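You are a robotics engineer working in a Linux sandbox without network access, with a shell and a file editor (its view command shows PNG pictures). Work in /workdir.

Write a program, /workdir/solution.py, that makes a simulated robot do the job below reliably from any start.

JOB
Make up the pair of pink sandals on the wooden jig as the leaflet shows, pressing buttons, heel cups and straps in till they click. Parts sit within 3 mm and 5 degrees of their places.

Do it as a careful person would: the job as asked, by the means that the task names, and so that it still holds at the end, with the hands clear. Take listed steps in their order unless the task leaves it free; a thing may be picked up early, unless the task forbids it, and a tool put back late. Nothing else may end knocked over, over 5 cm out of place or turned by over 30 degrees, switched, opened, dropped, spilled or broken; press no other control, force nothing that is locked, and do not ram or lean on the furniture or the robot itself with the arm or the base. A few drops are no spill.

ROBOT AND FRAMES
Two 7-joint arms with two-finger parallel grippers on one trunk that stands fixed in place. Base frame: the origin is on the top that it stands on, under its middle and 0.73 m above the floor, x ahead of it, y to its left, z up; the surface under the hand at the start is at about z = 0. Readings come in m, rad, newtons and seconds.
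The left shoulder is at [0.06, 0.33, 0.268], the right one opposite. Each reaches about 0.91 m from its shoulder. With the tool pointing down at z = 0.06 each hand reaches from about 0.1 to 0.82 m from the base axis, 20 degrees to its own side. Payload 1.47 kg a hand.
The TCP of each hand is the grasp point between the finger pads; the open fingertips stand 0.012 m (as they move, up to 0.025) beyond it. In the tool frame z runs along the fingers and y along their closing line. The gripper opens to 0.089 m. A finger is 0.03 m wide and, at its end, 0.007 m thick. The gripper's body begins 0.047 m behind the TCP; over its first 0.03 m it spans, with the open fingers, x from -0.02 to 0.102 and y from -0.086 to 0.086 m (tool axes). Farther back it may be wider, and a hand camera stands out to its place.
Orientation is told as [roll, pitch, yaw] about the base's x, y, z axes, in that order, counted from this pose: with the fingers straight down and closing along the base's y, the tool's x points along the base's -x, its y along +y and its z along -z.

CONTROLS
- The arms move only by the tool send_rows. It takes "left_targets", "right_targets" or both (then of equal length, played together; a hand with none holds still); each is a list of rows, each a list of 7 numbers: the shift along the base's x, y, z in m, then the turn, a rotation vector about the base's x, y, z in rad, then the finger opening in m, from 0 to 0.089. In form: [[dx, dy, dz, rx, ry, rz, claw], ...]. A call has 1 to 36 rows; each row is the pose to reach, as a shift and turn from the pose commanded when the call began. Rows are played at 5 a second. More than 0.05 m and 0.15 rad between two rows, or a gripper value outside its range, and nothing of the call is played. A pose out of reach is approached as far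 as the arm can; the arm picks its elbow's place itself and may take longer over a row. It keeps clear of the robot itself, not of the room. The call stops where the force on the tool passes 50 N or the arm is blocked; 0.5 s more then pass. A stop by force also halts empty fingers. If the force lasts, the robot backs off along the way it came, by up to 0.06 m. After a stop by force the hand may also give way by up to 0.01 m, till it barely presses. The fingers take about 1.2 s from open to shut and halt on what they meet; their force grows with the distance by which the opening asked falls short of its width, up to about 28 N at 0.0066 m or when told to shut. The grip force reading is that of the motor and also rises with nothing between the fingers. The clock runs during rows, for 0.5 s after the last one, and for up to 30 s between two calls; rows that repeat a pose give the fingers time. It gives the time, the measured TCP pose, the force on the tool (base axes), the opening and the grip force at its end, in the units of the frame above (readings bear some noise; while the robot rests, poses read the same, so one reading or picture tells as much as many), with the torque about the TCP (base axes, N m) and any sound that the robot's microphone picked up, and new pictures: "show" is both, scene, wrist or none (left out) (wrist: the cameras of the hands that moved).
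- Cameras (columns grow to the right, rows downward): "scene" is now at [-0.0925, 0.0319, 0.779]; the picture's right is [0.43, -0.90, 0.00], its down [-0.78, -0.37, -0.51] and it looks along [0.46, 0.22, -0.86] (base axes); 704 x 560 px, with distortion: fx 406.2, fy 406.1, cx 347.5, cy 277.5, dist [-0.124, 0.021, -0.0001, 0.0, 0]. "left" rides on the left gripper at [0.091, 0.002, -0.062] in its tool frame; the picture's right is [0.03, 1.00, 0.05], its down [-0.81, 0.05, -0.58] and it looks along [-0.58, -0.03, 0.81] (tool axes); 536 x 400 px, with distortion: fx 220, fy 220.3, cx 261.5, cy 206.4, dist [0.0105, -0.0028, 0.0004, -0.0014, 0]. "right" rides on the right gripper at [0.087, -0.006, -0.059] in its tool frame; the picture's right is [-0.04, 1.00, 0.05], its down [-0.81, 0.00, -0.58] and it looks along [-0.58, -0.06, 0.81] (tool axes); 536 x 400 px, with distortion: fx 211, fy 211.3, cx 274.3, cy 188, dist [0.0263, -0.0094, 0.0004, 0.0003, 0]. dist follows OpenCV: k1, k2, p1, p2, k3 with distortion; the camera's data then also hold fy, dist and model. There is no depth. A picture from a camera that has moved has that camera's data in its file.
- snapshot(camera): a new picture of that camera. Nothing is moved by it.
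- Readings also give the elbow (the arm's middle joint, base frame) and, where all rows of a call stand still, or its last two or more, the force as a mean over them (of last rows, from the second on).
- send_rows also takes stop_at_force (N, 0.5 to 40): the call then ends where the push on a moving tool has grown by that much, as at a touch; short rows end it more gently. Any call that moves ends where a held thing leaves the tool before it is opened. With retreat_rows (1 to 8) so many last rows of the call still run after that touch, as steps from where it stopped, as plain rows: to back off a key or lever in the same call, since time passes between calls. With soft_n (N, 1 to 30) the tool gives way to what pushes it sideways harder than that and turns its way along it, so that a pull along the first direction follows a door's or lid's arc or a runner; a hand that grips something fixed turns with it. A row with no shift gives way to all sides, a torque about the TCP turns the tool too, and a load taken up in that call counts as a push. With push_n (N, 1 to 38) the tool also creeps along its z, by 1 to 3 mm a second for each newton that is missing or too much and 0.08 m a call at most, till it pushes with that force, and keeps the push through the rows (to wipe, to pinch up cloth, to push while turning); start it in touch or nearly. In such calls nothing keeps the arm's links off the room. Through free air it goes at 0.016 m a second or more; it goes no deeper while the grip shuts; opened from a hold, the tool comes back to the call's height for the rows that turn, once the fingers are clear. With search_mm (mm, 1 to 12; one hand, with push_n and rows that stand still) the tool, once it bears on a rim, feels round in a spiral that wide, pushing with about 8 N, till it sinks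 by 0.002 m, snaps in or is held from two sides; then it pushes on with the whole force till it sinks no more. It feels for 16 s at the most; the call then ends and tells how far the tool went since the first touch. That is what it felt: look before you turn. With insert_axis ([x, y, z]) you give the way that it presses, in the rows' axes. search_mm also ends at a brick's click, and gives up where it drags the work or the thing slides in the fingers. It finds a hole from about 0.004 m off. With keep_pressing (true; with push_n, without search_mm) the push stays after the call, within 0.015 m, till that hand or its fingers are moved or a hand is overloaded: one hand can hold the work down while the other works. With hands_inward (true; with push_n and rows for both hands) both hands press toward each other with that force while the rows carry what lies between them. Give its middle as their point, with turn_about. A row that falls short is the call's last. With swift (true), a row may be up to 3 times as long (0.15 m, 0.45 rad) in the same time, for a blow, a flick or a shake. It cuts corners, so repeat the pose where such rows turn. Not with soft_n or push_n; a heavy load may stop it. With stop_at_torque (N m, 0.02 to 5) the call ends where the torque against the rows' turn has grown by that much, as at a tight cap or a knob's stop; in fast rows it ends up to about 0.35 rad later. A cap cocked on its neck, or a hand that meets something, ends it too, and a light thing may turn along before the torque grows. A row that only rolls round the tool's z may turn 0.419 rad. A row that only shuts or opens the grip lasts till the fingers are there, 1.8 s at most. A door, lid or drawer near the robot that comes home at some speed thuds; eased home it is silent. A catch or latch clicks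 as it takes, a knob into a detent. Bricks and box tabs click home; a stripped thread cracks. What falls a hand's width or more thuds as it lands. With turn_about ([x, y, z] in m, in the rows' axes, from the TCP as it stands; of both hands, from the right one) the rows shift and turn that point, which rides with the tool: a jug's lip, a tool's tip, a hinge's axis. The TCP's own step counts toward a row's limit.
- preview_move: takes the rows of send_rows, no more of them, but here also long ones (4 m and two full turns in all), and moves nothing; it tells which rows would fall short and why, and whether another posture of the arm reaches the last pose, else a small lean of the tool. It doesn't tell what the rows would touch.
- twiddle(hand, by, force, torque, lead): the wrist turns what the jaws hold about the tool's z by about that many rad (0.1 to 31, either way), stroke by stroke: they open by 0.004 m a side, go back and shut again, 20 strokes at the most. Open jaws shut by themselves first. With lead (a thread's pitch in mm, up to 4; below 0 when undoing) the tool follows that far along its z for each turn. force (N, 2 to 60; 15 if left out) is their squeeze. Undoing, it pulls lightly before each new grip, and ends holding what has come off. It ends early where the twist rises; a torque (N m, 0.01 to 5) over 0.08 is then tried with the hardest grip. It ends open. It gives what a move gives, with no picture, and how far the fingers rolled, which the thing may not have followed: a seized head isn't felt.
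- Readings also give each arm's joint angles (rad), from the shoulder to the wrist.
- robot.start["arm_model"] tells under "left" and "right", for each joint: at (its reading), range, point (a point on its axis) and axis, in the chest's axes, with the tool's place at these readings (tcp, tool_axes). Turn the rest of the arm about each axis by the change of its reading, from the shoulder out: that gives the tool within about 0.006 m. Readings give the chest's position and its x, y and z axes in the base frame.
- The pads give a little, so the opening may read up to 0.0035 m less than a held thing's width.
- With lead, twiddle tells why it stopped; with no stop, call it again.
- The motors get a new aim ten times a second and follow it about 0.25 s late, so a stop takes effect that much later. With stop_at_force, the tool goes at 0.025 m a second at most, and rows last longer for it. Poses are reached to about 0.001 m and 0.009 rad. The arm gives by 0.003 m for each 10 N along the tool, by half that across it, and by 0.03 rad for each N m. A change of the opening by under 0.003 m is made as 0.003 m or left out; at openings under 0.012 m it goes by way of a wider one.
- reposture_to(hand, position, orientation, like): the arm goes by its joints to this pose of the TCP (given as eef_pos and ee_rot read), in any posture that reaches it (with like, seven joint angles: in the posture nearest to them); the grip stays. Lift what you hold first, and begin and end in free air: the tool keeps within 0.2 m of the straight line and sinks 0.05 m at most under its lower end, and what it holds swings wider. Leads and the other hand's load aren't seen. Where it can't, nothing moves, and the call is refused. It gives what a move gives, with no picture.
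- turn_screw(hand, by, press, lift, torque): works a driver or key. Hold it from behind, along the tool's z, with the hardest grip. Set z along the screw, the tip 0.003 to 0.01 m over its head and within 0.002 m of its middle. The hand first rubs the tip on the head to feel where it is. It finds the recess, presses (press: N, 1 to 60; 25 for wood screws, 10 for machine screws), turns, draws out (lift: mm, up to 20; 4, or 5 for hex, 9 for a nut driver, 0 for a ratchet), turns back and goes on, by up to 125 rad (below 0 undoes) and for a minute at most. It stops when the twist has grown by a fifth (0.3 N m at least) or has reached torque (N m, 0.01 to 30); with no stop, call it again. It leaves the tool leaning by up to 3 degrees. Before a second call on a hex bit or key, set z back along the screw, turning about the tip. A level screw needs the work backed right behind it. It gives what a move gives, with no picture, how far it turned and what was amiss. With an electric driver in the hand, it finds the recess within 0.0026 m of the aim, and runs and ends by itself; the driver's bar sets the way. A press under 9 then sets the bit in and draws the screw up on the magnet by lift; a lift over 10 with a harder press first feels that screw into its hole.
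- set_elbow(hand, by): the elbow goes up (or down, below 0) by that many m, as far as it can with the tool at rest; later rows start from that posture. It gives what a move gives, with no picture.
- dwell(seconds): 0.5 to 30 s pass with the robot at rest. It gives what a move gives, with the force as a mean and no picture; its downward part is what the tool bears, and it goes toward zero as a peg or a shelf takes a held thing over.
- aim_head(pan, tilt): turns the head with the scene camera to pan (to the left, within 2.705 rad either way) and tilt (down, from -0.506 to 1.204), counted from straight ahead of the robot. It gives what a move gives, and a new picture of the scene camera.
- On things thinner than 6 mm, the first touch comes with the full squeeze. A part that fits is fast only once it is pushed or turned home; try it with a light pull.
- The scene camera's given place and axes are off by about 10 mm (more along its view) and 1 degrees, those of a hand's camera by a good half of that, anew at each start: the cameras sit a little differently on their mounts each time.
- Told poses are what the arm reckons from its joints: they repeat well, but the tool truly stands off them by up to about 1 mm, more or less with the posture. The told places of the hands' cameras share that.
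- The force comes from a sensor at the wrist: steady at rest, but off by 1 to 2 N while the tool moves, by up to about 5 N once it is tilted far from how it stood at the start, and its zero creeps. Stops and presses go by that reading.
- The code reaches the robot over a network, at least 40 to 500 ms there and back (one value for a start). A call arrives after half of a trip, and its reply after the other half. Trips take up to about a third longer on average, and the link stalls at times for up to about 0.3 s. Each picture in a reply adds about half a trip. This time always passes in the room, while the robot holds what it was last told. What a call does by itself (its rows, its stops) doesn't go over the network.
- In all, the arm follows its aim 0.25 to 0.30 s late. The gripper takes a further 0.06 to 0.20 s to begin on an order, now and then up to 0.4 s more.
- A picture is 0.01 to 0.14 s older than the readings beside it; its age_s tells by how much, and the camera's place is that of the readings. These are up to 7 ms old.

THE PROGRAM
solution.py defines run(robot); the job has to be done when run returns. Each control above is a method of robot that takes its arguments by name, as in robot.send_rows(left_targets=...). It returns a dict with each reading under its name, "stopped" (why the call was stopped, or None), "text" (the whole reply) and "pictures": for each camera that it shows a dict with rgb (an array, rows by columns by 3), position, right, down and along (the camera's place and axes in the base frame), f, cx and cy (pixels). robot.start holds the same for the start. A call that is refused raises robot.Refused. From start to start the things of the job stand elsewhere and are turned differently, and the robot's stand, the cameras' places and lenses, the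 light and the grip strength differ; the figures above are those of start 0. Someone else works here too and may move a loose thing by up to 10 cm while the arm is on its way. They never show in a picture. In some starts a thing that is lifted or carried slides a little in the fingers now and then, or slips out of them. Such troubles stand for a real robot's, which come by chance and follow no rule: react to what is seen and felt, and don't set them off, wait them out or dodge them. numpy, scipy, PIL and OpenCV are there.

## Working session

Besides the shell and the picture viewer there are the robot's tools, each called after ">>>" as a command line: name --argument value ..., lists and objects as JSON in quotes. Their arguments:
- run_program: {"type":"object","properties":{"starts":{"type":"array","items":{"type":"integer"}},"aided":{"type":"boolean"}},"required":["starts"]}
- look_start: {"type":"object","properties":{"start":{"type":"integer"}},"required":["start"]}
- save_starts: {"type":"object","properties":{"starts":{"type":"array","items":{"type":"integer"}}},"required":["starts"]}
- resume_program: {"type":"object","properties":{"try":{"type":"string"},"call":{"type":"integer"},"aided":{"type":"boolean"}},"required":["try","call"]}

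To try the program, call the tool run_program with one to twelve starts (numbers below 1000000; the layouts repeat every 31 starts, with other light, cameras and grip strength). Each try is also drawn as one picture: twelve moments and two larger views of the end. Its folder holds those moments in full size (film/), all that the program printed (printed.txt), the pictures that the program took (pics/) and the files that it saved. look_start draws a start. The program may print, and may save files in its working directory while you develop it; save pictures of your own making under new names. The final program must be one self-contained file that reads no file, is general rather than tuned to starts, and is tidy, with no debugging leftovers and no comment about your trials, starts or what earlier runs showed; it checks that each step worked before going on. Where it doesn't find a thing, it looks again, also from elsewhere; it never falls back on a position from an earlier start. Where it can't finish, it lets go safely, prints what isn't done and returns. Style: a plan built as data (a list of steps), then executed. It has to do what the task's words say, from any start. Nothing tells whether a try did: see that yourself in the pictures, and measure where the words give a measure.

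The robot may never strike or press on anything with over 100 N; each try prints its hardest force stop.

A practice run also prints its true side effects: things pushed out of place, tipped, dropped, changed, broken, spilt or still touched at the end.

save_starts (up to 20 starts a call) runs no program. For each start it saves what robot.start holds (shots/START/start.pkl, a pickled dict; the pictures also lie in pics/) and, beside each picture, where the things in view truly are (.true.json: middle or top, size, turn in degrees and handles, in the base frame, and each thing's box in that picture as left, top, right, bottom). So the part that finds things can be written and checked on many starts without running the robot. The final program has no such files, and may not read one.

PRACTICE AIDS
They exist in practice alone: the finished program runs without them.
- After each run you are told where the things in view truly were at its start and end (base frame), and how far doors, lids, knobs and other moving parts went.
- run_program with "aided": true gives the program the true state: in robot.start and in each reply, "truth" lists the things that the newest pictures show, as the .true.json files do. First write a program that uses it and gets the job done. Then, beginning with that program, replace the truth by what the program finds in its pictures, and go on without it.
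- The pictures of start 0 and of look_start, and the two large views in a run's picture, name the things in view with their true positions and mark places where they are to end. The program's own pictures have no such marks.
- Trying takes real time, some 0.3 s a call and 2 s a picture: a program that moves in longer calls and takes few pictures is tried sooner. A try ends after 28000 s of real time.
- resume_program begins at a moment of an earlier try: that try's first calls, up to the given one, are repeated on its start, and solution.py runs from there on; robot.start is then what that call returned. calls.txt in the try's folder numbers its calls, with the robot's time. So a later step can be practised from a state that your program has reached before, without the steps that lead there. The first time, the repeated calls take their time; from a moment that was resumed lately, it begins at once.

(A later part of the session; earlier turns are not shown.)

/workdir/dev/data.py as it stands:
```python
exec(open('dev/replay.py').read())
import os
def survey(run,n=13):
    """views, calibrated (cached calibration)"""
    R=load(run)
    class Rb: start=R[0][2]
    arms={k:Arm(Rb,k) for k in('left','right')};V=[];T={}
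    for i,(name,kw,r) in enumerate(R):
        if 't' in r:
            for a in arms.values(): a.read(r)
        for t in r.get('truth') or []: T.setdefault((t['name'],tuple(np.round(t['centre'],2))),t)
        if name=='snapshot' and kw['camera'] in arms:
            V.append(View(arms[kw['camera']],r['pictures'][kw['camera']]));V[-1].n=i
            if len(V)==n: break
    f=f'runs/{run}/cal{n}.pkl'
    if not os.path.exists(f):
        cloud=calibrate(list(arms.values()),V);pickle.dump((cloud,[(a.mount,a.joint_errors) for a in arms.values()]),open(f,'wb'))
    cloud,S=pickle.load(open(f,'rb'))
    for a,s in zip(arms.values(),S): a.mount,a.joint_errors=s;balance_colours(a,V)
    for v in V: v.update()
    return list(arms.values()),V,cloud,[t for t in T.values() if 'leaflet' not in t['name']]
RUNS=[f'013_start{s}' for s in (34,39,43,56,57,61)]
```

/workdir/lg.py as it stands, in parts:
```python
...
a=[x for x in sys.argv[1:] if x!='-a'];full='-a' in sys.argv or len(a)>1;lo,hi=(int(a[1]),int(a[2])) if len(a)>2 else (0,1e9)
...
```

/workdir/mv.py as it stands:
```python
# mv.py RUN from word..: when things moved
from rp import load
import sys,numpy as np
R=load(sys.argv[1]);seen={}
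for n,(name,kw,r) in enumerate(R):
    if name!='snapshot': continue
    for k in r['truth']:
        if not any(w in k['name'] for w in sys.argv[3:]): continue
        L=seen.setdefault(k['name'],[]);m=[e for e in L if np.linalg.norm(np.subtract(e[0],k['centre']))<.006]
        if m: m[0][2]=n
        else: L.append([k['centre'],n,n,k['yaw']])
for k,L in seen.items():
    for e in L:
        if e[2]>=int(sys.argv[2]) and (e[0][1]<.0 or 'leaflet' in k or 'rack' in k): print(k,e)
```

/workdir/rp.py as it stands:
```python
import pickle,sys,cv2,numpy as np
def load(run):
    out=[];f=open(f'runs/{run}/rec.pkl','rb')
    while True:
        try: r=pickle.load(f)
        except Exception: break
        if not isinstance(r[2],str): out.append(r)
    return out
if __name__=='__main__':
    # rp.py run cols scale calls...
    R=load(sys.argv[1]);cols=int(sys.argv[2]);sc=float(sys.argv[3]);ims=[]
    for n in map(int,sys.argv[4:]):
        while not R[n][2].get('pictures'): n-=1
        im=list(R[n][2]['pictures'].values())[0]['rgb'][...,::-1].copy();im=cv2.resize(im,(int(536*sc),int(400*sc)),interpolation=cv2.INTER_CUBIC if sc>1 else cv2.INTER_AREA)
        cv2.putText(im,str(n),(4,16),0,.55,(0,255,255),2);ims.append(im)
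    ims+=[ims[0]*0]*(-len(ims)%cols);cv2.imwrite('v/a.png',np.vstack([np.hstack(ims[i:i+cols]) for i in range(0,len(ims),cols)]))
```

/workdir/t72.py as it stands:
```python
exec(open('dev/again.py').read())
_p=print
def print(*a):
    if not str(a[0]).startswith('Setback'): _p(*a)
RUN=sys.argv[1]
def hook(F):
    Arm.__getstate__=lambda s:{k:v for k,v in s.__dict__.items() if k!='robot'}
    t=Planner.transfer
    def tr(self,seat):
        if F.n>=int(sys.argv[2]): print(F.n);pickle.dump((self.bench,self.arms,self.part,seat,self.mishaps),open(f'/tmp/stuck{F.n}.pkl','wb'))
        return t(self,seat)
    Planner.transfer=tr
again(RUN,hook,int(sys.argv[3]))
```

>>> run_program --starts '[139,161,166,167,168,169,172,173,174,175,177,178]' --aided true

```text
start 139: the program ran to its end; ended at 2495 s after 1600 calls; force stops 0; side effects: none; picture: runs/054_start139/film.png
truly, at the start (base frame, m): left black outsole middle [0.372, 0.558, 0.017], turned -6.0 degrees; left cork midsole middle [0.4, 0.769, 0.005], turned -5.0 degrees; left cream footbed middle [0.237, -0.007, 0.003], turned -13.0 degrees; right black outsole middle [0.289, 0.228, 0.017], turned -12.0 degrees; right cork midsole middle [0.368, 0.678, 0.005], turned 167.0 degrees; right cream footbed middle [0.329, 0.121, 0.003], turned 0.0 degrees; teal cushion button middle [0.154, 0.5, 0.003], turned -151.0 degrees; teal cushion button middle [0.179, 0.352, 0.003], turned -172.0 degrees; pink heel cup middle [0.531, 0.547, 0.024], turned -8.0 degrees; pink buckle strap middle [0.723, 0.626, 0.008], turned -29.0 degrees; pink flower strap middle [0.56, 0.726, 0.024], turned -8.0 degrees; teal cushion button middle [0.282, 0.512, 0.003], turned -80.0 degrees; teal cushion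 button middle [0.185, 0.159, 0.003], turned -179.0 degrees; pink heel cup middle [0.584, 0.079, 0.02], turned 54.0 degrees; pink buckle strap middle [0.445, -0.093, 0.008], turned 149.0 degrees; pink flower strap middle [0.596, -0.045, 0.008], turned 76.0 degrees
truly, at the end (base frame, m): left black outsole middle [0.416, 0.334, 0.028], turned -6.0 degrees; left cork midsole middle [0.4, 0.769, 0.005], turned -5.0 degrees; left cream footbed middle [0.237, -0.007, 0.003], turned -13.0 degrees; right black outsole middle [0.289, 0.228, 0.017], turned -12.0 degrees; right cork midsole middle [0.368, 0.678, 0.005], turned 167.0 degrees; right cream footbed middle [0.329, 0.121, 0.003], turned 0.0 degrees; teal cushion button middle [0.154, 0.5, 0.003], turned -151.0 degrees; teal cushion button middle [0.179, 0.352, 0.003], turned -172.0 degrees; pink heel cup middle [0.531, 0.547, 0.024], turned -8.0 degrees; pink buckle strap middle [0.723, 0.626, 0.008], turned -29.0 degrees; pink flower strap middle [0.56, 0.726, 0.024], turned -8.0 degrees; teal cushion button middle [0.282, 0.512, 0.003], turned -80.0 degrees; teal cushion button middle [0.185, 0.159, 0.003], turned -179.0 degrees; pink heel cup middle [0.584, 0.079, 0.02], turned 54.0 degrees; pink buckle strap middle [0.445, -0.093, 0.008], turned 149.0 degrees; pink flower strap middle [0.596, -0.045, 0.008], turned 76.0 degrees
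  return _methods._mean(a, axis=axis, dtype=dtype,
  ret = um.true_divide(
Not done: place the outsole of the left sandal; place the outsole of the right sandal; place the mid

start 161: the program ran to its end; ended at 1215 s after 988 calls; force stops 0; side effects: none; picture: runs/054_start161/film.png
truly, at the start (base frame, m): left black outsole middle [0.363, 0.556, 0.016], turned 14.0 degrees; left cork midsole middle [0.337, 0.671, 0.004], turned 3.0 degrees; left cream footbed middle [0.4, 0.761, 0.002], turned -11.0 degrees; right black outsole middle [0.323, 0.217, 0.016], turned 3.0 degrees; right cork midsole middle [0.303, 0.074, 0.004], turned -15.0 degrees; right cream footbed middle [0.232, -0.038, 0.002], turned 12.0 degrees; teal cushion button middle [0.203, 0.429, 0.003], turned -137.0 degrees; teal cushion button middle [0.161, 0.365, 0.003], turned 85.0 degrees; pink heel cup middle [0.506, 0.565, 0.023], turned -6.0 degrees; pink buckle strap middle [0.197, 0.571, 0.007], turned 74.0 degrees; pink flower strap middle [0.601, 0.655, 0.008], turned -111.0 degrees; teal cushion button middle [0.182, 0.233, 0.003], turned 69.0 degrees; teal cushion button middle [0.254, 0.469, 0.003], turned 56.0 degrees; pink heel cup middle [0.539, -0.025, 0.019], turned 147.0 degrees; pink buckle strap middle [0.434, -0.068, 0.007], turned -2.0 degrees; pink flower strap middle [0.532, 0.091, 0.008], turned -97.0 degrees
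truly, at the end (base frame, m): left black outsole middle [0.413, 0.441, 0.03], turned -5.0 degrees; left cork midsole middle [0.412, 0.441, 0.027], turned -5.0 degrees; left cream footbed middle [0.412, 0.441, 0.038], turned -5.0 degrees; right black outsole middle [0.401, 0.323, 0.03], turned -6.0 degrees; right cork midsole middle [0.4, 0.322, 0.027], turned -6.0 degrees; right cream footbed middle [0.401, 0.322, 0.038], turned -6.0 degrees; teal cushion button middle [0.431, 0.44, 0.048], turned -91.0 degrees; teal cushion button middle [0.419, 0.32, 0.048], turned 137.0 degrees; pink heel cup middle [0.355, 0.446, 0.056], turned -5.0 degrees; pink buckle strap middle [0.405, 0.444, 0.062], turned -5.0 degrees; pink flower strap middle [0.454, 0.437, 0.056], turned -5.0 degrees; teal cushion button middle [0.343, 0.328, 0.048], turned -175.0 degrees; teal cushion button middle [0.355, 0.446, 0.048], turned 47.0 degrees; pink heel cup middle [0.343, 0.328, 0.056], turned -6.0 degrees; pink buckle strap middle [0.393, 0.32, 0.062], turned -7.0 degrees; pink flower strap middle [0.442, 0.318, 0.056], turned -6.0 degrees
Both sandals are made up.

start 166: the program ran to its end; ended at 1110 s after 823 calls; force stops 0; side effects: none; picture: runs/054_start166/film.png
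truly, at the start (base frame, m): left black outsole middle [0.379, 0.204, 0.012], turned 167.0 degrees; left cork midsole middle [0.448, 0.626, 0.0], turned -10.0 degrees; left cream footbed middle [0.525, 0.767, -0.002], turned -126.0 degrees; right black outsole middle [0.441, 0.533, 0.012], turned 160.0 degrees; right cork midsole middle [0.283, 0.064, 0.0], turned -11.0 degrees; right cream footbed middle [0.186, -0.026, -0.002], turned -22.0 degrees; teal cushion button middle [0.337, 0.424, -0.002], turned -136.0 degrees; teal cushion button middle [0.203, 0.441, -0.002], turned -18.0 degrees; pink heel cup middle [0.596, 0.515, 0.02], turned -13.0 degrees; pink buckle strap middle [0.664, 0.773, 0.003], turned -93.0 degrees; pink flower strap middle [0.64, 0.689, 0.019], turned -13.0 degrees; teal cushion button middle [0.286, 0.505, -0.002], turned 49.0 degrees; teal cushion button middle [0.187, 0.375, -0.002], turned -92.0 degrees; pink heel cup middle [0.628, 0.037, 0.015], turned -24.0 degrees; pink buckle strap middle [0.501, 0.061, 0.025], turned -13.0 degrees; pink flower strap middle [0.649, -0.08, 0.004], turned -52.0 degrees
truly, at the end (base frame, m): left black outsole middle [0.491, 0.407, 0.027], turned -12.0 degrees; left cork midsole middle [0.491, 0.408, 0.024], turned -12.0 degrees; left cream footbed middle [0.491, 0.407, 0.036], turned -12.0 degrees; right black outsole middle [0.463, 0.287, 0.027], turned -13.0 degrees; right cork midsole middle [0.463, 0.287, 0.024], turned -13.0 degrees; right cream footbed middle [0.463, 0.287, 0.036], turned -13.0 degrees; teal cushion button middle [0.482, 0.283, 0.046], turned -17.0 degrees; teal cushion button middle [0.51, 0.404, 0.046], turned -109.0 degrees; pink heel cup middle [0.432, 0.42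, 0.054], turned -12.0 degrees; pink buckle strap middle [0.485, 0.412, 0.06], turned -12.0 degrees; pink flower strap middle [0.534, 0.398, 0.054], turned 168.0 degrees; teal cushion button middle [0.432, 0.421, 0.046], turned 108.0 degrees; teal cushion button middle [0.404, 0.3, 0.046], turned 30.0 degrees; pink heel cup middle [0.404, 0.3, 0.054], turned -13.0 degrees; pink buckle strap middle [0.455, 0.286, 0.06], turned -13.0 degrees; pink flower strap middle [0.505, 0.278, 0.054], turned 167.0 degrees
Both sandals are made up.

start 167: the program ran to its end; ended at 1405 s after 1057 calls; force stops 0; side effects: none; picture: runs/054_start167/film.png
truly, at the start (base frame, m): left black outsole middle [0.297, 0.235, 0.008], turned 4.0 degrees; left cork midsole middle [0.22, 0.317, -0.003], turned 26.0 degrees; left cream footbed middle [0.252, 0.438, -0.005], turned 5.0 degrees; right black outsole middle [0.305, -0.113, 0.008], turned -13.0 degrees; right cork midsole middle [0.315, -0.229, -0.003], turned 28.0 degrees; right cream footbed middle [0.233, -0.347, -0.005], turned -12.0 degrees; teal cushion button middle [0.136, 0.196, -0.005], turned 27.0 degrees; teal cushion button middle [0.103, 0.054, -0.005], turned -72.0 degrees; pink heel cup middle [0.434, 0.257, 0.015], turned 4.0 degrees; pink buckle strap middle [0.561, 0.427, 0.0], turned -120.0 degrees; pink flower strap middle [0.515, 0.354, 0.0], turned -51.0 degrees; teal cushion button middle [0.162, -0.036, -0.005], turned 145.0 degrees; teal cushion button middle [0.087, -0.027, -0.005], turned 81.0 degrees; pink heel cup middle [0.575, -0.184, 0.011], turned 128.0 degrees; pink buckle strap middle [0.491, -0.381, 0.0], turned -144.0 degrees; pink flower strap middle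 [0.657, -0.298, 0.0], turned 82.0 degrees
truly, at the end (base frame, m): left black outsole middle [0.364, 0.114, 0.022], turned 4.0 degrees; left cork midsole middle [0.364, 0.114, 0.019], turned 4.0 degrees; left cream footbed middle [0.364, 0.114, 0.03], turned 5.0 degrees; right black outsole middle [0.371, 0.0, 0.022], turned 4.0 degrees; right cork midsole middle [0.371, 0.0, 0.019], turned 4.0 degrees; right cream footbed middle [0.371, 0.0, 0.03], turned 4.0 degrees; teal cushion button middle [0.307, 0.111, 0.04], turned 69.0 degrees; teal cushion button middle [0.382, 0.116, 0.04], turned -121.0 degrees; pink heel cup middle [0.308, 0.111, 0.048], turned 5.0 degrees; pink buckle strap middle [0.357, 0.117, 0.053], turned 4.0 degrees; pink flower strap middle [0.404, 0.117, 0.047], turned 5.0 degrees; teal cushion button middle [0.314, -0.004, 0.04], turned 47.0 degrees; teal cushion button middle [0.389, 0.0, 0.04], turned -178.0 degrees; pink heel cup middle [0.315, -0.004, 0.048], turned 4.0 degrees; pink buckle strap middle [0.365, -0.003, 0.053], turned 4.0 degrees; pink flower strap middle [0.412, 0.003, 0.047], turned 4.0 degrees
Both sandals are made up.

start 168: the program ran to its end; ended at 1437 s after 966 calls; force stops 0; side effects: none; picture: runs/054_start168/film.png
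truly, at the start (base frame, m): left black outsole middle [0.332, -0.119, 0.011], turned 18.0 degrees; left cork midsole middle [0.296, 0.349, 0.0], turned 1.0 degrees; left cream footbed middle [0.332, 0.441, -0.002], turned -19.0 degrees; right black outsole middle [0.312, 0.263, 0.011], turned -12.0 degrees; right cork midsole middle [0.195, -0.218, 0.0], turned -11.0 degrees; right cream footbed middle [0.225, -0.338, -0.002], turned 4.0 degrees; teal cushion button middle [0.07, -0.047, -0.002], turned -48.0 degrees; teal cushion button middle [0.236, 0.215, -0.002], turned -66.0 degrees; pink heel cup middle [0.472, 0.263, 0.017], turned -4.0 degrees; pink buckle strap middle [0.593, 0.328, 0.002], turned 37.0 degrees; pink flower strap middle [0.616, 0.432, 0.003], turned 100.0 degrees; teal cushion button middle [0.151, -0.007, -0.002], turned 58.0 degrees; teal cushion button middle [0.183, 0.041, -0.002], turned -4.0 degrees; pink heel cup middle [0.544, -0.191, 0.013], turned -12.0 degrees; pink buckle strap middle [0.446, -0.21, 0.022], turned -4.0 degrees; pink flower strap middle [0.517, -0.317, 0.003], turned 173.0 degrees
truly, at the end (base frame, m): left black outsole middle [0.382, 0.126, 0.024], turned -4.0 degrees; left cork midsole middle [0.382, 0.126, 0.021], turned -4.0 degrees; left cream footbed middle [0.382, 0.126, 0.032], turned -5.0 degrees; right black outsole middle [0.375, 0.015, 0.024], turned -4.0 degrees; right cork midsole middle [0.375, 0.015, 0.021], turned -4.0 degrees; right cream footbed middle [0.374, 0.014, 0.032], turned -4.0 degrees; teal cushion button middle [0.32, 0.018, 0.041], turned 99.0 degrees; teal cushion button middle [0.328, 0.13, 0.041], turned -25.0 degrees; pink heel cup middle [0.328, 0.131, 0.049],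 turned -4.0 degrees; pink buckle strap middle [0.376, 0.129, 0.053], turned 175.0 degrees; pink flower strap middle [0.422, 0.123, 0.048], turned -4.0 degrees; teal cushion button middle [0.392, 0.013, 0.041], turned 114.0 degrees; teal cushion button middle [0.399, 0.125, 0.041], turned 144.0 degrees; pink heel cup middle [0.32, 0.018, 0.049], turned -4.0 degrees; pink buckle strap middle [0.368, 0.012, 0.053], turned -4.0 degrees; pink flower strap middle [0.414, 0.012, 0.048], turned -4.0 degrees
Both sandals are made up.

start 169: the program ran to its end; ended at 1295 s after 912 calls; force stops 0; side effects: none; picture: runs/054_start169/film.png
truly, at the start (base frame, m): left black outsole middle [0.196, 0.169, 0.011], turned 12.0 degrees; left cork midsole middle [0.279, 0.322, 0.0], turned -1.0 degrees; left cream footbed middle [0.209, 0.464, -0.002], turned -83.0 degrees; right black outsole middle [0.343, -0.171, 0.011], turned 8.0 degrees; right cork midsole middle [0.14, -0.192, 0.0], turned 23.0 degrees; right cream footbed middle [0.357, -0.358, -0.002], turned 14.0 degrees; teal cushion button middle [0.316, -0.256, -0.002], turned 81.0 degrees; teal cushion button middle [0.207, -0.015, -0.002], turned -95.0 degrees; pink heel cup middle [0.53, 0.365, 0.013], turned 164.0 degrees; pink buckle strap middle [0.413, 0.329, 0.022], turned 8.0 degrees; pink flower strap middle [0.3, 0.42, 0.003], turned -158.0 degrees; teal cushion button middle [0.14, -0.096, -0.002], turned 76.0 degrees; teal cushion button middle [0.252, -0.081, -0.002], turned 117.0 degrees; pink heel cup middle [0.473, -0.141, 0.017], turned 8.0 degrees; pink buckle strap middle [0.64, -0.264, 0.002], turned 24.0 degrees; pink flower strap middle [0.403, -0.255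, 0.003], turned -123.0 degrees
truly, at the end (base frame, m): left black outsole middle [0.36, 0.099, 0.024], turned 8.0 degrees; left cork midsole middle [0.36, 0.099, 0.021], turned 8.0 degrees; left cream footbed middle [0.36, 0.099, 0.032], turned 8.0 degrees; right black outsole middle [0.374, -0.013, 0.024], turned 8.0 degrees; right cork midsole middle [0.373, -0.013, 0.021], turned 7.0 degrees; right cream footbed middle [0.373, -0.012, 0.032], turned 8.0 degrees; teal cushion button middle [0.319, -0.02, 0.041], turned 76.0 degrees; teal cushion button middle [0.305, 0.092, 0.041], turned 158.0 degrees; pink heel cup middle [0.306, 0.092, 0.049], turned 8.0 degrees; pink buckle strap middle [0.354, 0.101, 0.054], turned -172.0 degrees; pink flower strap middle [0.4, 0.104, 0.048], turned 8.0 degrees; teal cushion button middle [0.377, 0.102, 0.041], turned -6.0 degrees; pink heel cup middle [0.319, -0.02, 0.049], turned 8.0 degrees; pink buckle strap middle [0.367, -0.016, 0.054], turned 8.0 degrees; pink flower strap middle [0.412, -0.007, 0.048], turned 7.0 degrees; blue hand screw middle [0.229, 0.595, 0.034], turned -82.0 degrees
Both sandals are made up.

start 172: the program ran to its end; ended at 1574 s after 1107 calls; force stops 0; side effects: none; picture: runs/054_start172/film.png
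truly, at the start (base frame, m): left black outsole middle [0.448, 0.567, 0.017], turned -8.0 degrees; left cork midsole middle [0.507, 0.767, 0.006], turned 168.0 degrees; left cream footbed middle [0.391, 0.67, 0.004], turned 4.0 degrees; right black outsole middle [0.384, 0.212, 0.017], turned -15.0 degrees; right cork midsole middle [0.37, 0.115, 0.006], turned -18.0 degrees; right cream footbed middle [0.255, 0.01, 0.004], turned -5.0 degrees; teal cushion button middle [0.245, 0.344, 0.004], turned -2.0 degrees; teal cushion button middle [0.268, 0.566, 0.004], turned 29.0 degrees; pink heel cup middle [0.603, 0.561, 0.024], turned -11.0 degrees; pink buckle strap middle [0.752, 0.612, 0.008], turned -27.0 degrees; pink flower strap middle [0.771, 0.707, 0.009], turned -82.0 degrees; teal cushion button middle [0.321, 0.408, 0.004], turned -120.0 degrees; teal cushion button middle [0.237, 0.439, 0.004], turned 74.0 degrees; pink heel cup middle [0.659, -0.004, 0.02], turned -1.0 degrees; pink buckle strap middle [0.677, 0.087, 0.008], turned 152.0 degrees; pink flower strap middle [0.143, 0.198, 0.009], turned -124.0 degrees
truly, at the end (base frame, m): left black outsole middle [0.498, 0.445, 0.031], turned -11.0 degrees; left cork midsole middle [0.498, 0.445, 0.028], turned -11.0 degrees; left cream footbed middle [0.498, 0.445, 0.039], turned -11.0 degrees; right black outsole middle [0.475, 0.33, 0.031], turned -11.0 degrees; right cork midsole middle [0.475, 0.33, 0.028], turned -11.0 degrees; right cream footbed middle [0.475, 0.33, 0.039], turned -11.0 degrees; teal cushion button middle [0.442, 0.457, 0.049], turned 124.0 degrees; pink heel cup middle [0.442, 0.457, 0.057], turned -11.0 degrees; pink buckle strap middle [0.492, 0.449, 0.062], turned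 -11.0 degrees; pink flower strap middle [0.539, 0.437, 0.057], turned 169.0 degrees; teal cushion button middle [0.492, 0.326, 0.049], turned 125.0 degrees; teal cushion button middle [0.516, 0.442, 0.049], turned 12.0 degrees; pink heel cup middle [0.419, 0.34, 0.057], turned -11.0 degrees; pink buckle strap middle [0.468, 0.328, 0.062], turned 170.0 degrees; pink flower strap middle [0.516, 0.323, 0.057], turned 169.0 degrees; finisher leaflet middle [0.56, -0.429, 0.126], turned -101.0 degrees
Both sandals are made up.

start 173: the program ran to its end; ended at 1211 s after 878 calls; force stops 1, the hardest at 53 N; side effects: none; picture: runs/054_start173/film.png
truly, at the start (base frame, m): left black outsole middle [0.248, -0.066, 0.011], turned -173.0 degrees; left cork midsole middle [0.227, 0.412, -0.002], turned 8.0 degrees; left cream footbed middle [0.219, 0.515, -0.004], turned 4.0 degrees; right black outsole middle [0.226, 0.289, 0.011], turned 3.0 degrees; right cork midsole middle [0.313, -0.285, -0.002], turned -14.0 degrees; right cream footbed middle [0.192, -0.202, -0.004], turned -164.0 degrees; teal cushion button middle [0.123, 0.197, -0.003], turned 9.0 degrees; teal cushion button middle [0.027, 0.211, -0.003], turned -43.0 degrees; pink heel cup middle [0.475, 0.458, 0.013], turned 124.0 degrees; pink buckle strap middle [0.572, 0.519, 0.002], turned 110.0 degrees; pink flower strap middle [0.391, 0.514, 0.018], turned 7.0 degrees; teal cushion button middle [0.172, 0.003, -0.003], turned 171.0 degrees; teal cushion button middle [0.161, 0.152, -0.003], turned 130.0 degrees; pink heel cup middle [0.628, -0.196, 0.013], turned 68.0 degrees; pink buckle strap middle [0.379, -0.064, 0.002], turned -179.0 degrees; pink flower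 strap middle [0.623, -0.113, 0.002], turned 174.0 degrees
truly, at the end (base frame, m): left black outsole middle [0.344, 0.198, 0.025], turned 7.0 degrees; left cork midsole middle [0.344, 0.198, 0.023], turned 7.0 degrees; left cream footbed middle [0.343, 0.198, 0.034], turned 7.0 degrees; right black outsole middle [0.361, 0.074, 0.025], turned 7.0 degrees; right cork midsole middle [0.361, 0.074, 0.023], turned 7.0 degrees; right cream footbed middle [0.361, 0.074, 0.034], turned 7.0 degrees; teal cushion button middle [0.363, 0.201, 0.044], turned 86.0 degrees; teal cushion button middle [0.283, 0.191, 0.044], turned 68.0 degrees; pink heel cup middle [0.283, 0.191, 0.053], turned 7.0 degrees; pink buckle strap middle [0.335, 0.201, 0.059], turned 7.0 degrees; pink flower strap middle [0.387, 0.203, 0.053], turned 7.0 degrees; teal cushion button middle [0.3, 0.066, 0.044], turned -131.0 degrees; teal cushion button middle [0.38, 0.076, 0.044], turned 86.0 degrees; pink heel cup middle [0.301, 0.066, 0.053], turned 7.0 degrees; pink buckle strap middle [0.354, 0.069, 0.059], turned 6.0 degrees; pink flower strap middle [0.405, 0.079, 0.053], turned 7.0 degrees
Both sandals are made up.

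start 174: the program ran to its end; ended at 1529 s after 985 calls; force stops 0; side effects: none; picture: runs/054_start174/film.png
truly, at the start (base frame, m): left black outsole middle [0.294, 0.205, 0.011], turned -19.0 degrees; left cork midsole middle [0.336, 0.297, 0.0], turned -11.0 degrees; left cream footbed middle [0.352, 0.403, -0.002], turned 13.0 degrees; right black outsole middle [0.291, -0.136, 0.011], turned 10.0 degrees; right cork midsole middle [0.307, -0.261, 0.0], turned 1.0 degrees; right cream footbed middle [0.333, -0.347, -0.002], turned 2.0 degrees; teal cushion button middle [0.259, 0.114, -0.002], turned -83.0 degrees; teal cushion button middle [0.294, -0.045, -0.002], turned 148.0 degrees; pink heel cup middle [0.502, 0.224, 0.018], turned -3.0 degrees; pink buckle strap middle [0.638, 0.29, 0.003], turned 178.0 degrees; pink flower strap middle [0.629, 0.404, 0.003], turned -168.0 degrees; teal cushion button middle [0.198, -0.024, -0.002], turned -65.0 degrees; teal cushion button middle [0.158, 0.225, -0.002], turned 132.0 degrees; pink heel cup middle [0.554, -0.279, 0.013], turned -95.0 degrees; pink buckle strap middle [0.352, -0.424, 0.003], turned 163.0 degrees; pink flower strap middle [0.574, -0.36, 0.003], turned 52.0 degrees
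truly, at the end (base frame, m): left black outsole middle [0.413, 0.087, 0.024], turned -3.0 degrees; left cork midsole middle [0.412, 0.087, 0.022], turned -3.0 degrees; left cream footbed middle [0.413, 0.087, 0.032], turned -3.0 degrees; right black outsole middle [0.405, -0.024, 0.024], turned -3.0 degrees; right cork midsole middle [0.405, -0.024, 0.022], turned -3.0 degrees; right cream footbed middle [0.405, -0.024, 0.032], turned -3.0 degrees; teal cushion button middle [0.43, 0.086, 0.041], turned 60.0 degrees; teal cushion button middle [0.35, -0.022, 0.041], turned 90.0 degrees; pink heel cup middle [0.358, 0.09, 0.049], turned -3.0 degrees; pink buckle strap middle [0.638, 0.29, 0.003], turned 178.0 degrees; pink flower strap middle [0.629, 0.404, 0.003], turned -168.0 degrees; teal cushion button middle [0.422, -0.026, 0.041], turned 47.0 degrees; teal cushion button middle [0.358, 0.091, 0.041], turned -98.0 degrees; pink heel cup middle [0.225, -0.176, 0.008], turned 48.0 degrees; pink buckle strap middle [0.352, -0.424, 0.003], turned 163.0 degrees; pink flower strap middle [0.574, -0.36, 0.003], turned 52.0 degrees
Not done: place the heel cup of the right sandal; press the heel cup of the right sandal; place the

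start 175: the program ran to its end; ended at 1336 s after 876 calls; force stops 0; side effects: none; picture: runs/054_start175/film.png
truly, at the start (base frame, m): left black outsole middle [0.284, 0.165, 0.009], turned -4.0 degrees; left cork midsole middle [0.224, 0.264, -0.002], turned 5.0 degrees; left cream footbed middle [0.4, -0.393, -0.004], turned 107.0 degrees; right black outsole middle [0.275, -0.165, 0.009], turned 16.0 degrees; right cork midsole middle [0.248, 0.381, -0.002], turned -172.0 degrees; right cream footbed middle [0.213, -0.297, -0.004], turned 173.0 degrees; teal cushion button middle [0.136, -0.093, -0.004], turned 139.0 degrees; teal cushion button middle [0.184, 0.042, -0.004], turned -32.0 degrees; pink heel cup middle [0.115, 0.053, 0.011], turned -139.0 degrees; pink buckle strap middle [0.448, 0.276, 0.021], turned 2.0 degrees; pink flower strap middle [0.563, 0.308, 0.001], turned 108.0 degrees; teal cushion button middle [0.234, -0.068, -0.004], turned -97.0 degrees; teal cushion button middle [0.245, -0.11, -0.004], turned 175.0 degrees; pink heel cup middle [0.459, -0.195, 0.016], turned 2.0 degrees; pink buckle strap middle [0.568, -0.379, 0.0], turned 25.0 degrees; pink flower strap middle [0.302, -0.399, 0.001], turned -47.0 degrees
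truly, at the end (base frame, m): left black outsole middle [0.37, 0.055, 0.022], turned 2.0 degrees; left cork midsole middle [0.37, 0.055, 0.02], turned 2.0 degrees; left cream footbed middle [0.37, 0.055, 0.03], turned 3.0 degrees; right black outsole middle [0.373, -0.059, 0.022], turned 2.0 degrees; right cork midsole middle [0.373, -0.059, 0.02], turned 2.0 degrees; right cream footbed middle [0.373, -0.058, 0.03], turned 2.0 degrees; teal cushion button middle [0.39, -0.059, 0.04], turned -5.0 degrees; teal cushion button middle [0.314, 0.053, 0.04], turned 27.0 degrees; pink heel cup middle [0.315, 0.053, 0.047], turned 3.0 degrees; pink buckle strap middle [0.364, 0.058, 0.053], turned 3.0 degrees; pink flower strap middle [0.411, 0.057, 0.047], turned 3.0 degrees; teal cushion button middle [0.388, 0.056, 0.04], turned -49.0 degrees; teal cushion button middle [0.317, -0.061, 0.04], turned -119.0 degrees; pink heel cup middle [0.317, -0.061, 0.047], turned 2.0 degrees; pink buckle strap middle [0.366, -0.062, 0.053], turned 1.0 degrees; pink flower strap middle [0.413, -0.057, 0.047], turned 1.0 degrees
Both sandals are made up.

start 177: the program ran to its end; ended at 1160 s after 818 calls; force stops 0; side effects: none; picture: runs/054_start177/film.png
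truly, at the start (base frame, m): left black outsole middle [0.222, 0.221, 0.01], turned -15.0 degrees; left cork midsole middle [0.251, -0.352, -0.002], turned 22.0 degrees; left cream footbed middle [0.306, 0.435, -0.004], turned 4.0 degrees; right black outsole middle [0.247, -0.104, 0.01], turned -180.0 degrees; right cork midsole middle [0.217, 0.326, -0.002], turned -171.0 degrees; right cream footbed middle [0.217, -0.251, -0.004], turned 16.0 degrees; teal cushion button middle [0.128, 0.093, -0.004], turned 19.0 degrees; teal cushion button middle [0.24, 0.126, -0.004], turned 174.0 degrees; pink heel cup middle [0.529, 0.45, 0.012], turned -139.0 degrees; pink buckle strap middle [0.439, 0.333, 0.022], turned 3.0 degrees; pink flower strap middle [0.566, 0.341, 0.002], turned 39.0 degrees; teal cushion button middle [0.344, -0.253, -0.004], turned -159.0 degrees; teal cushion button middle [0.245, -0.008, -0.004], turned -84.0 degrees; pink heel cup middle [0.577, -0.243, 0.012], turned -61.0 degrees; pink buckle strap middle [0.439, -0.085, 0.018], turned -63.0 degrees; pink flower strap middle [0.47, -0.394, 0.002], turned -88.0 degrees
truly, at the end (base frame, m): left black outsole middle [0.366, 0.113, 0.024], turned 3.0 degrees; left cork midsole middle [0.366, 0.113, 0.021], turned 4.0 degrees; left cream footbed middle [0.366, 0.112, 0.032], turned 3.0 degrees; right black outsole middle [0.374, -0.006, 0.024], turned 4.0 degrees; right cork midsole middle [0.373, -0.006, 0.021], turned 4.0 degrees; right cream footbed middle [0.373, -0.006, 0.032], turned 4.0 degrees; teal cushion button middle [0.384, 0.114, 0.042], turned -88.0 degrees; teal cushion button middle [0.307, 0.11, 0.042], turned 94.0 degrees; pink heel cup middle [0.307, 0.109,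 0.051], turned 4.0 degrees; pink buckle strap middle [0.358, 0.115, 0.056], turned 3.0 degrees; pink flower strap middle [0.408, 0.115, 0.05], turned 4.0 degrees; teal cushion button middle [0.315, -0.01, 0.042], turned 166.0 degrees; teal cushion button middle [0.392, -0.005, 0.042], turned -28.0 degrees; pink heel cup middle [0.315, -0.01, 0.051], turned 4.0 degrees; pink buckle strap middle [0.366, -0.009, 0.056], turned 4.0 degrees; pink flower strap middle [0.415, -0.003, 0.05], turned 4.0 degrees
Both sandals are made up.

start 178: the program ran to its end; ended at 1411 s after 855 calls; force stops 0; side effects: none; picture: runs/054_start178/film.png
truly, at the start (base frame, m): left black outsole middle [0.128, 0.078, 0.01], turned -65.0 degrees; left cork midsole middle [0.292, 0.284, -0.002], turned 8.0 degrees; left cream footbed middle [0.208, 0.371, -0.004], turned 10.0 degrees; right black outsole middle [0.332, -0.187, 0.01], turned 19.0 degrees; right cork midsole middle [0.337, -0.288, -0.002], turned 28.0 degrees; right cream footbed middle [0.294, -0.412, -0.004], turned 28.0 degrees; teal cushion button middle [0.292, 0.181, -0.004], turned 175.0 degrees; teal cushion button middle [0.205, -0.043, -0.004], turned 115.0 degrees; pink heel cup middle [0.457, 0.199, 0.017], turned 6.0 degrees; pink buckle strap middle [0.549, 0.383, 0.001], turned 1.0 degrees; pink flower strap middle [0.582, 0.308, 0.002], turned 147.0 degrees; teal cushion button middle [0.244, -0.044, -0.004], turned 145.0 degrees; teal cushion button middle [0.224, 0.069, -0.004], turned -134.0 degrees; pink heel cup middle [0.64, -0.356, 0.013], turned -152.0 degrees; pink buckle strap middle [0.616, -0.226, 0.001], turned -21.0 degrees; pink flower strap middle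 [0.518, -0.356, 0.017], turned 6.0 degrees
truly, at the end (base frame, m): left black outsole middle [0.391, 0.059, 0.024], turned 6.0 degrees; left cork midsole middle [0.392, 0.059, 0.021], turned 5.0 degrees; left cream footbed middle [0.392, 0.059, 0.033], turned 6.0 degrees; right black outsole middle [0.404, -0.06, 0.024], turned 5.0 degrees; right cork midsole middle [0.404, -0.06, 0.021], turned 4.0 degrees; right cream footbed middle [0.404, -0.06, 0.033], turned 5.0 degrees; teal cushion button middle [0.333, 0.054, 0.042], turned -79.0 degrees; teal cushion button middle [0.422, -0.059, 0.042], turned -24.0 degrees; pink heel cup middle [0.478, 0.123, 0.013], turned -42.0 degrees; pink buckle strap middle [0.549, 0.383, 0.001], turned 1.0 degrees; pink flower strap middle [0.582, 0.308, 0.002], turned 147.0 degrees; teal cushion button middle [0.345, -0.065, 0.042], turned 40.0 degrees; teal cushion button middle [0.41, 0.062, 0.042], turned 3.0 degrees; pink heel cup middle [0.64, -0.356, 0.013], turned -152.0 degrees; pink buckle strap middle [0.616, -0.226, 0.001], turned -21.0 degrees; pink flower strap middle [0.518, -0.356, 0.017], turned 6.0 degrees
Not done: place the heel cup of the left sandal; press the heel cup of the left sandal; place the he
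```

```bash
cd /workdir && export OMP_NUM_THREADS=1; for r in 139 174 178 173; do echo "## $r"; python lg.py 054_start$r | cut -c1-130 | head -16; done
```

```text
## 139
53 stock -0.004 183.56 Counter() [] <place outsole of left>
110 stock -0.003 183.16 Counter() [('flower strap', (0.59))]
128 the held thing left the tool <place outsole of left>
212 stock -0.003 183.647 Counter({('outsole', 1): 1}) [] <place outsole of left>
256 stock -0.002 182.91 Counter({('outsole', 1): 1}) []
256 no loose outsole is to be seen
312 stock -0.003 183.402 Counter({('outsole', 1): 1}) [('buckle strap', (0.6)), ('buckle strap', (0.55))] <place outsole of left>
357 stock -0.003 183.086 Counter({('outsole', 1): 1}) []
357 no loose outsole is to be seen
414 stock -0.002 183.341 Counter({('outsole', 1): 1}) [] <place outsole of left>
466 stock -0.003 183.322 Counter({('outsole', 1): 1}) [('flower strap', (0.6))]
466 no loose outsole is to be seen
525 stock -0.003 183.683 Counter({('outsole', 1): 1}) [('button', (0.53))] <place outsole of left>
582 stock -0.002 182.87 Counter({('outsole', 1): 1}) []
638 stock -0.002 183.341 Counter({('outsole', 1): 1}) [('buckle strap', (0.57)), ('buckle strap', (0.58))] <place outsole of left>
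740 stock -0.003 183.831 Counter({('outsole', 1): 1}) [] <place outsole of left>
## 174
58 stock -0.006 164.922 Counter() [] <place outsole of left>
112 stock -0.006 164.997 Counter() []
292 ! miss footbed (0, 0) <place footbed of right>
410 the fingers didn't close on the button <place button of right>
546 the held thing left the tool <place heel cup of right>
569 ! stroke [0.3 -0.27 0.02] [0.26 -0.21 0.02] [0.26 -0.21 0.02] -0.996 [0.2 0.3 -0.3] <place heel cup of right>
570 the heel cup had to be pushed into the open
587 ! stroke [0.22 -0.12 0.02] [0.26 -0.18 0.02] [0.26 -0.18 0.02] -0.996 [0.1 0.4 -0.4] <place heel cup of right>
588 the heel cup had to be pushed into the open
605 ! stroke [0.24 -0.16 0.02] [0.28 -0.23 0.02] [0.28 -0.23 0.02] -0.996 [0.3 0.3 -0.3] <place heel cup of right>
606 the heel cup had to be pushed into the open
697 stock -0.006 164.997 Counter() [('heel cup', (0.49))] <place heel cup of right>
746 stock -0.006 164.997 Counter() [('heel cup', (0.54))]
881 stock -0.006 164.997 Counter({('heel cup', 0): 1}) [] <place heel cup of right>
920 stock -0.006 164.997 Counter() [('heel cup', (0.48))]
985 Not done: place the heel cup of the right sandal; press the heel cup of the right sandal; place the buckle strap of the left s
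## 178
56 stock -0.007 176.255 Counter({('outsole', -1): 1}) [] <place outsole of left>
98 stock -0.008 176.126 Counter() [('flower strap', (0.57)), ('outsole', (0.47))]
239 the held thing left the tool <place footbed of left>
492 the heel cup wasn't where it was expected <place heel cup of left>
504 the heel cup leaves no room for a grip <place heel cup of left>
516 the heel cup leaves no room for a grip <place heel cup of left>
528 the heel cup leaves no room for a grip <place heel cup of left>
607 stock -0.008 176.126 Counter() [('outsole', (0.47)), ('heel cup', (0.59)), ('flower strap', (0.56)), ('buckle strap', (0.59))]
653 stock -0.008 176.126 Counter() [('outsole', (0.47)), ('heel cup', (0.58))]
769 stock -0.008 176.126 Counter() [('outsole', (0.47)), ('heel cup', (0.55))] <place heel cup of left>
814 stock -0.008 176.126 Counter() [('outsole', (0.47)), ('heel cup', (0.58)), ('flower strap', (0.58))]
855 Not done: place the heel cup of the left sandal; press the heel cup of the left sandal; place the heel cup of the right sandal
855 real 1649.9882652759552 cpu 209.666582445
## 173
58 stock -0.008 183.813 Counter({('heel cup', 0): 1, ('buckle strap', 0): 1, ('flower strap', 0): 1, ('midsole', 1): 1}) [('footbe
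92 stock -0.009 184.337 Counter() []
151 the outsole wasn't where it was expected <place outsole of right>
474 ! miss button (0, 0) <place button of left>
878 Both sandals are made up. <press flower strap of right>
878 real 1549.5774185657501 cpu 105.570805466
```

```bash
cd /workdir && export OMP_NUM_THREADS=1; python lg.py 054_start139 110 150 | cut -c1-170 | head -30; echo; python lg.py 054_start173 135 152 | cut -c1-220 | head -30; python rp.py 054_start139 3 0.8 122 126 134 138 142 146
```

```text
110 stock -0.003 183.16 Counter() [('flower strap', (0.59))]
110 ===== place the outsole of the left sandal
110 transfer outsole left True 1.121 [0.37 0.56 0.02] [0.44 0.43 0.01] 0.057 0.009 0.026
112 route 0.149 None 0.005
114 confirm outsole 0.756 241 [-0.04 0.46 0.16 -0. 0.12 6.78] vs truth [-0.59 -0.01 -0.51] 0
118 down [0.14 -0.27 -0.1 1.34 -4.27 1.46] [0.7 0. -0.9]
120 grip 57.355 48.4 [-0.9 -0.7 3.5]
123 held outsole 0.654 0.657 [0.58 -0.71 -0.29 -0.34 1.8 -9.1]
124 route 0.118 outsole 0.001
126 held outsole 0.776 0.777 [0.58 -0.71 -0.31 -0.39 2.48 -8.33]
127 route 0.096 outsole 0.0
128  > the held thing left the tool
128 PRINT Setback: the held thing left the tool
132 route 0.145 None 0.014
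136 route 0.127 None 0.0
140 route 0.127 None 0.001
144 route 0.225 None 0.012
148 route 0.225 None 0.017

135 held outsole 0.185 0.21 [-0.22 -0.31 0.01 -0.49 4.56 -6.77]
136 route 0.129 outsole 0.003
138 held outsole 0.141 0.139 [-0.32 0.09 -0.04 0.85 8.46 3.08]
140 set -2.0 [-0.24 0.08 0.61 -2.65 -3.64 0.34] [0.6 -0.4 1.]
144 confirm outsole 0.73 222 [0.49 0.68 -0.05 -0.08 -0.05 4.29] vs truth [0.7 -0.26 -0.63] 0
144 transfer outsole left True 1.133 [0.22 -0.08 0.01] [0.36 0.07 0.01] 0.058 0.005 0.026
145 route 0.32 None 0.0
149 route 0.32 None 0.003
151 confirm outsole 0.193 277 [-0.53 0.43 0.04 0.01 -0.01 -3.06] vs truth [51.17 -27.82 -0.59] 0
151 PRINT Setback: the outsole wasn't where it was expected
152 route 0.14 None 0.001
```

View /workdir/v/a.png

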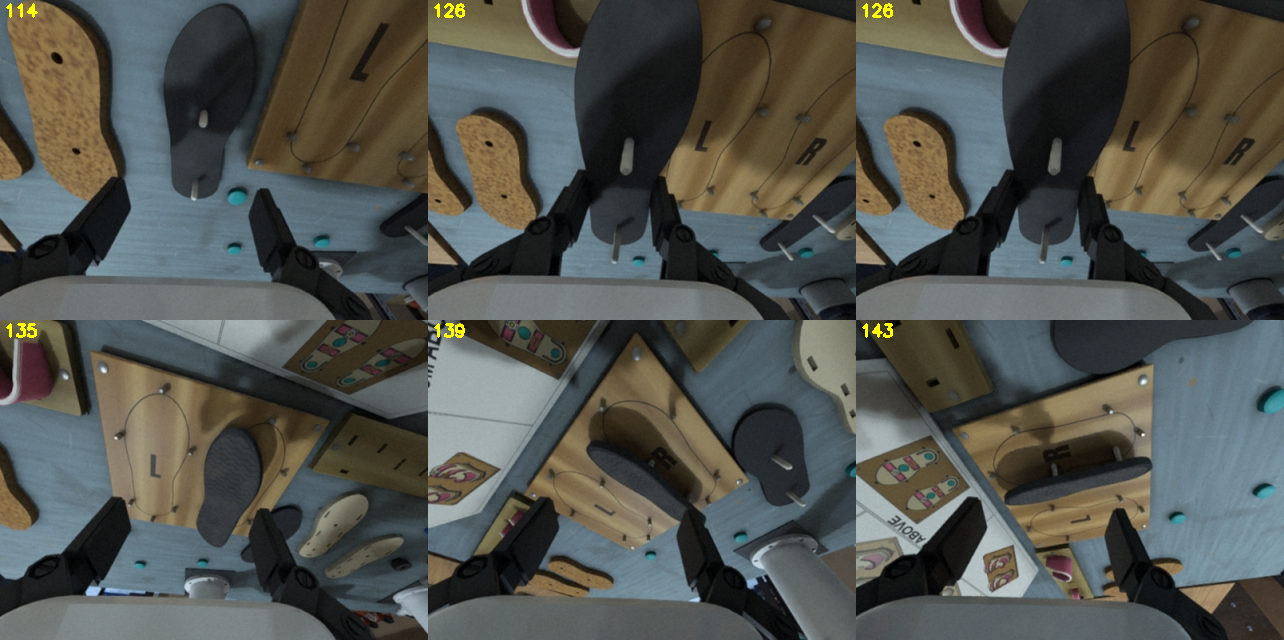

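```bash
cd /workdir && export OMP_NUM_THREADS=1; python lg.py 054_start174 530 625 | grep -v "route\|=====" | cut -c1-170 | head -24; echo; python lg.py 054_start178 488 530 | grep -v "route\|=====" | cut -c1-170 | head; grep -B3 -A3 "passed its limit" runs/054_start173/log.txt | cut -c1-200; python rp.py 054_start174 4 0.62 544 554 558 562 574 578 596 614; cp v/a.png v/b.png; python rp.py 054_start178 4 0.62 492 496 500 504; python -c "
import cv2,numpy as np
cv2.imwrite('v/a.png',np.vstack([cv2.imread('v/b.png'),cv2.imread('v/a.png')]))"
```

```text
530  > heard: snap
530 dab 1
531 transfer heel cup right True 1.028 [0.55 -0.28 0.01] [0.35 -0.02 0.04] 0.043 0.473 0.063
535 confirm heel cup 0.673 218 [-0.09 -0.45 -0.08 3.61 -0.9 8.86] vs truth [-0.48 -0.05 0.93] 0
539 down [0.04 -0.28 0.18 -1.06 2.9 -1.46] [-0.2 0. -0.1]
541 grip 42.616 41.6 [-0.2 -0.2 0.3]
544 held heel cup 0.526 0.613 [-0.27 0.11 0.43 5.15 -1.16 5.3]
546  > the held thing left the tool
546 PRINT Setback: the held thing left the tool
567 confirm heel cup 0.569 225 [0.57 0.03 0.06 -0.54 0.59 8.43] vs truth [0.35 0.11 -0.4] 153
569 ! stroke [0.3 -0.27 0.02] [0.26 -0.21 0.02] [0.26 -0.21 0.02] -0.996 [0.2 0.3 -0.3]
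570 PRINT Setback: the heel cup had to be pushed into the open
585 confirm heel cup 0.652 286 [0.23 0.06 0.21 -2.12 -0.45 0.71] vs truth [0.55 -0.16 -0.39] 153
587 ! stroke [0.22 -0.12 0.02] [0.26 -0.18 0.02] [0.26 -0.18 0.02] -0.996 [0.1 0.4 -0.4]
588 PRINT Setback: the heel cup had to be pushed into the open
603 confirm heel cup 0.664 312 [0.58 -0.09 0.24 6.51 2.66 -0.13] vs truth [0.6 0.36 -0.4] 153
605 ! stroke [0.24 -0.16 0.02] [0.28 -0.23 0.02] [0.28 -0.23 0.02] -0.996 [0.3 0.3 -0.3]
606 PRINT Setback: the heel cup had to be pushed into the open
621 confirm heel cup 0.588 168 [0.09 0.27 -0.02 -2.86 -4.8 0.12] vs truth [-0.27 0.24 -0.6] 153
623 ! stroke [0.36 -0.3 0.02] [0.26 -0.24 0.02] [0.26 -0.24 0.02] -0.996 [0.2 0.2 -0.2]
624 PRINT Setback: the heel cup had to be pushed into the open

492 confirm heel cup 0.079 230 [1.07 -1.39 0.01 0.67 -0.72 -1.13] vs truth [-19.55 74.36 5.84] 147
492 PRINT Setback: the heel cup wasn't where it was expected
504 PRINT Setback: the heel cup leaves no room for a grip
516 PRINT Setback: the heel cup leaves no room for a grip
528 PRINT Setback: the heel cup leaves no room for a grip
[522 t729] seated 2.488 [-0.1   0.11  2.36 -9.88  4.91 -2.14]
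[522 t729] ===== press the button of the right sandal
[524 t731] route 0.123 None 0.016
[528 t736]   > heard: snap | stopped in row 4 (left hand): the force on the tool passed its limit at 53 N (the readings are from after the stop); the commanded pose is now the measured one
[528 t736] dab 1
[529 t737] ===== place the button of the right sandal
[529 t737] transfer button right True 1.493 [ 0.16  0.15 -0.  ] [0.38 0.08 0.04] 0.024 0.569 0.102
```

View /workdir/v/a.png

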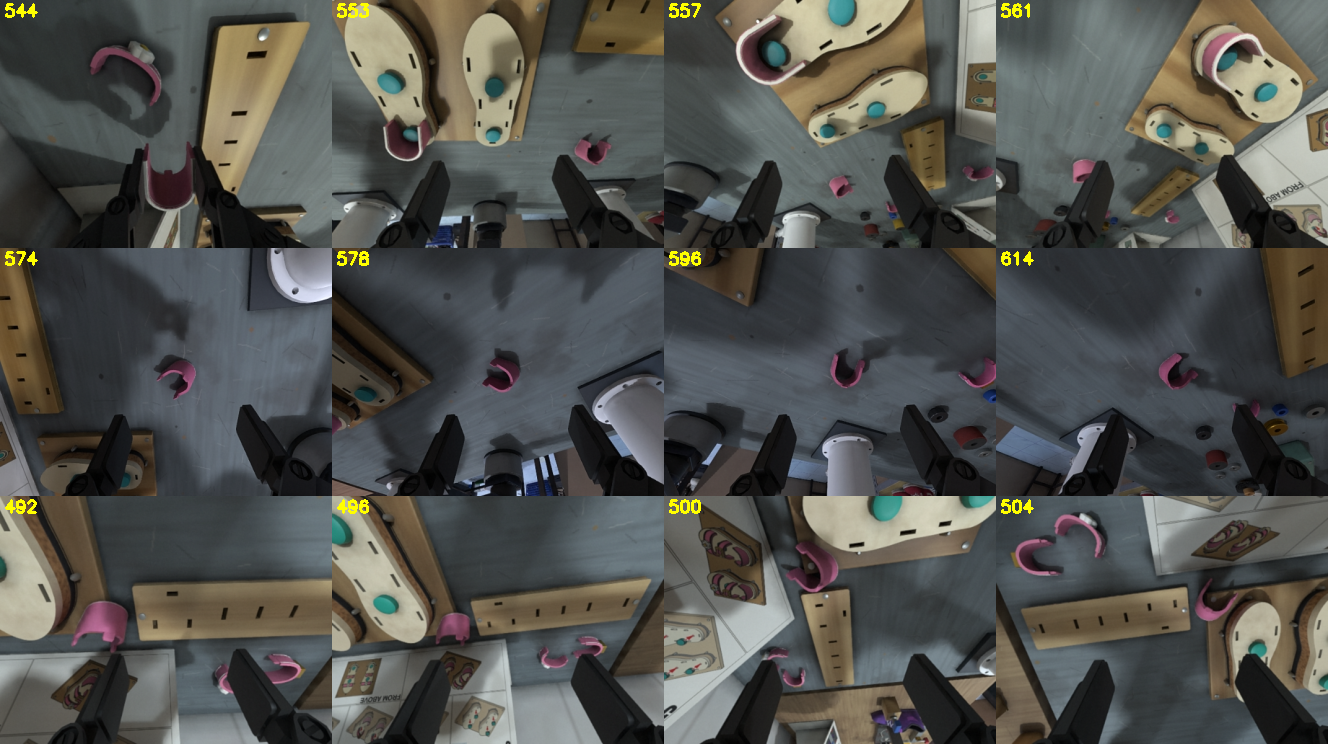

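```bash
cd /workdir && export OMP_NUM_THREADS=1; (python t72.py 054_start174 555 566 & python t72.py 054_start178 500 506; wait); python mv.py 054_start178 100 cup | cut -c1-200 | head -5; cat t8.py | head -30
```

```text
561
504
pink heel cup [[0.64, -0.356, 0.013], 6, 850, -152.0]
exec(open('dev/data.py').read())
def note(*a,**k): pass
def seat(b,p,side):
    at={'outsole':(0,0,0),'midsole':(0,0,8.3),'footbed':(0,0,21.1),'button':(*DOWELS[1],29.9),'heel cup':(*DOWELS[0],29.9)}.get(p.kind) or (*STRAPS[p.kind]['at'],29.9)
    return b.jig.pose@frame(np.array((at[0],(at[1]+SANDAL_OFFSET)*side,at[2]+14))*MM*b.scale)
def lean(T): return round(np.arccos(-T[2,2].clip(-1,1))/DEG)
ims=[]
for run in sys.argv[1:] or RUNS:
    arms,V,cloud,T=survey(run);t=time.time();b=Bench(find_jig(V,*WORK_AREA,cloud),[]);b.take_stock(V,*WORK_AREA);b.chart(V,cloud,arms)
    print(run,'%.0fs'%(time.time()-t),dict(b.missing),[(p.kind,round(p.score,2)) for p in b.parts if not any(p.kind in k['name'] and norm(k['centre']-p.middle)<.006 for k in T)])
    r=Relief(b);im=cv2.applyColorMap((np.sqrt(r.levels[NEAR]/.3)*255).clip(0,255).astype(np.uint8),cv2.COLORMAP_JET)
    for s in r.free_spots(.04,arms,9): cv2.circle(im,b.grid.cells(s)[::-1],3,(255,255,255),-1)
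    ims.append(im[::-1,::-1][40:400,130:670])
    for kind in SOLES+('button',)+UPPERS:
        for k,p in enumerate(sorted([p for p in b.parts if p.kind==kind],key=lambda p:-p.middle[1])):
            S=seat(b,p,p.side or (1,-1)[k%2]);print(' |',kind[:3],end='');t=time.time()
            if kind=='button' and k>1: S=S@frame((-.0764*b.scale,0,0))
            for n in range(5):
                m=Planner(b,arms,p,[]).transfer(S)
                if m is None: print(' NONE',p.middle,end='');break
                print(' %s%d>%d%s %.1f'%(m.arm.name[0],lean(m.pose@m.grip),lean(m.target@m.grip),'*'*int(m.width<.021),m.cost),end='');p.pose=m.target
                if m.final: break
            p.pose=S
            if time.time()-t>2: print(' (%.0fs)'%(time.time()-t),end='')
    print()
sheet(ims,cols=2)
```

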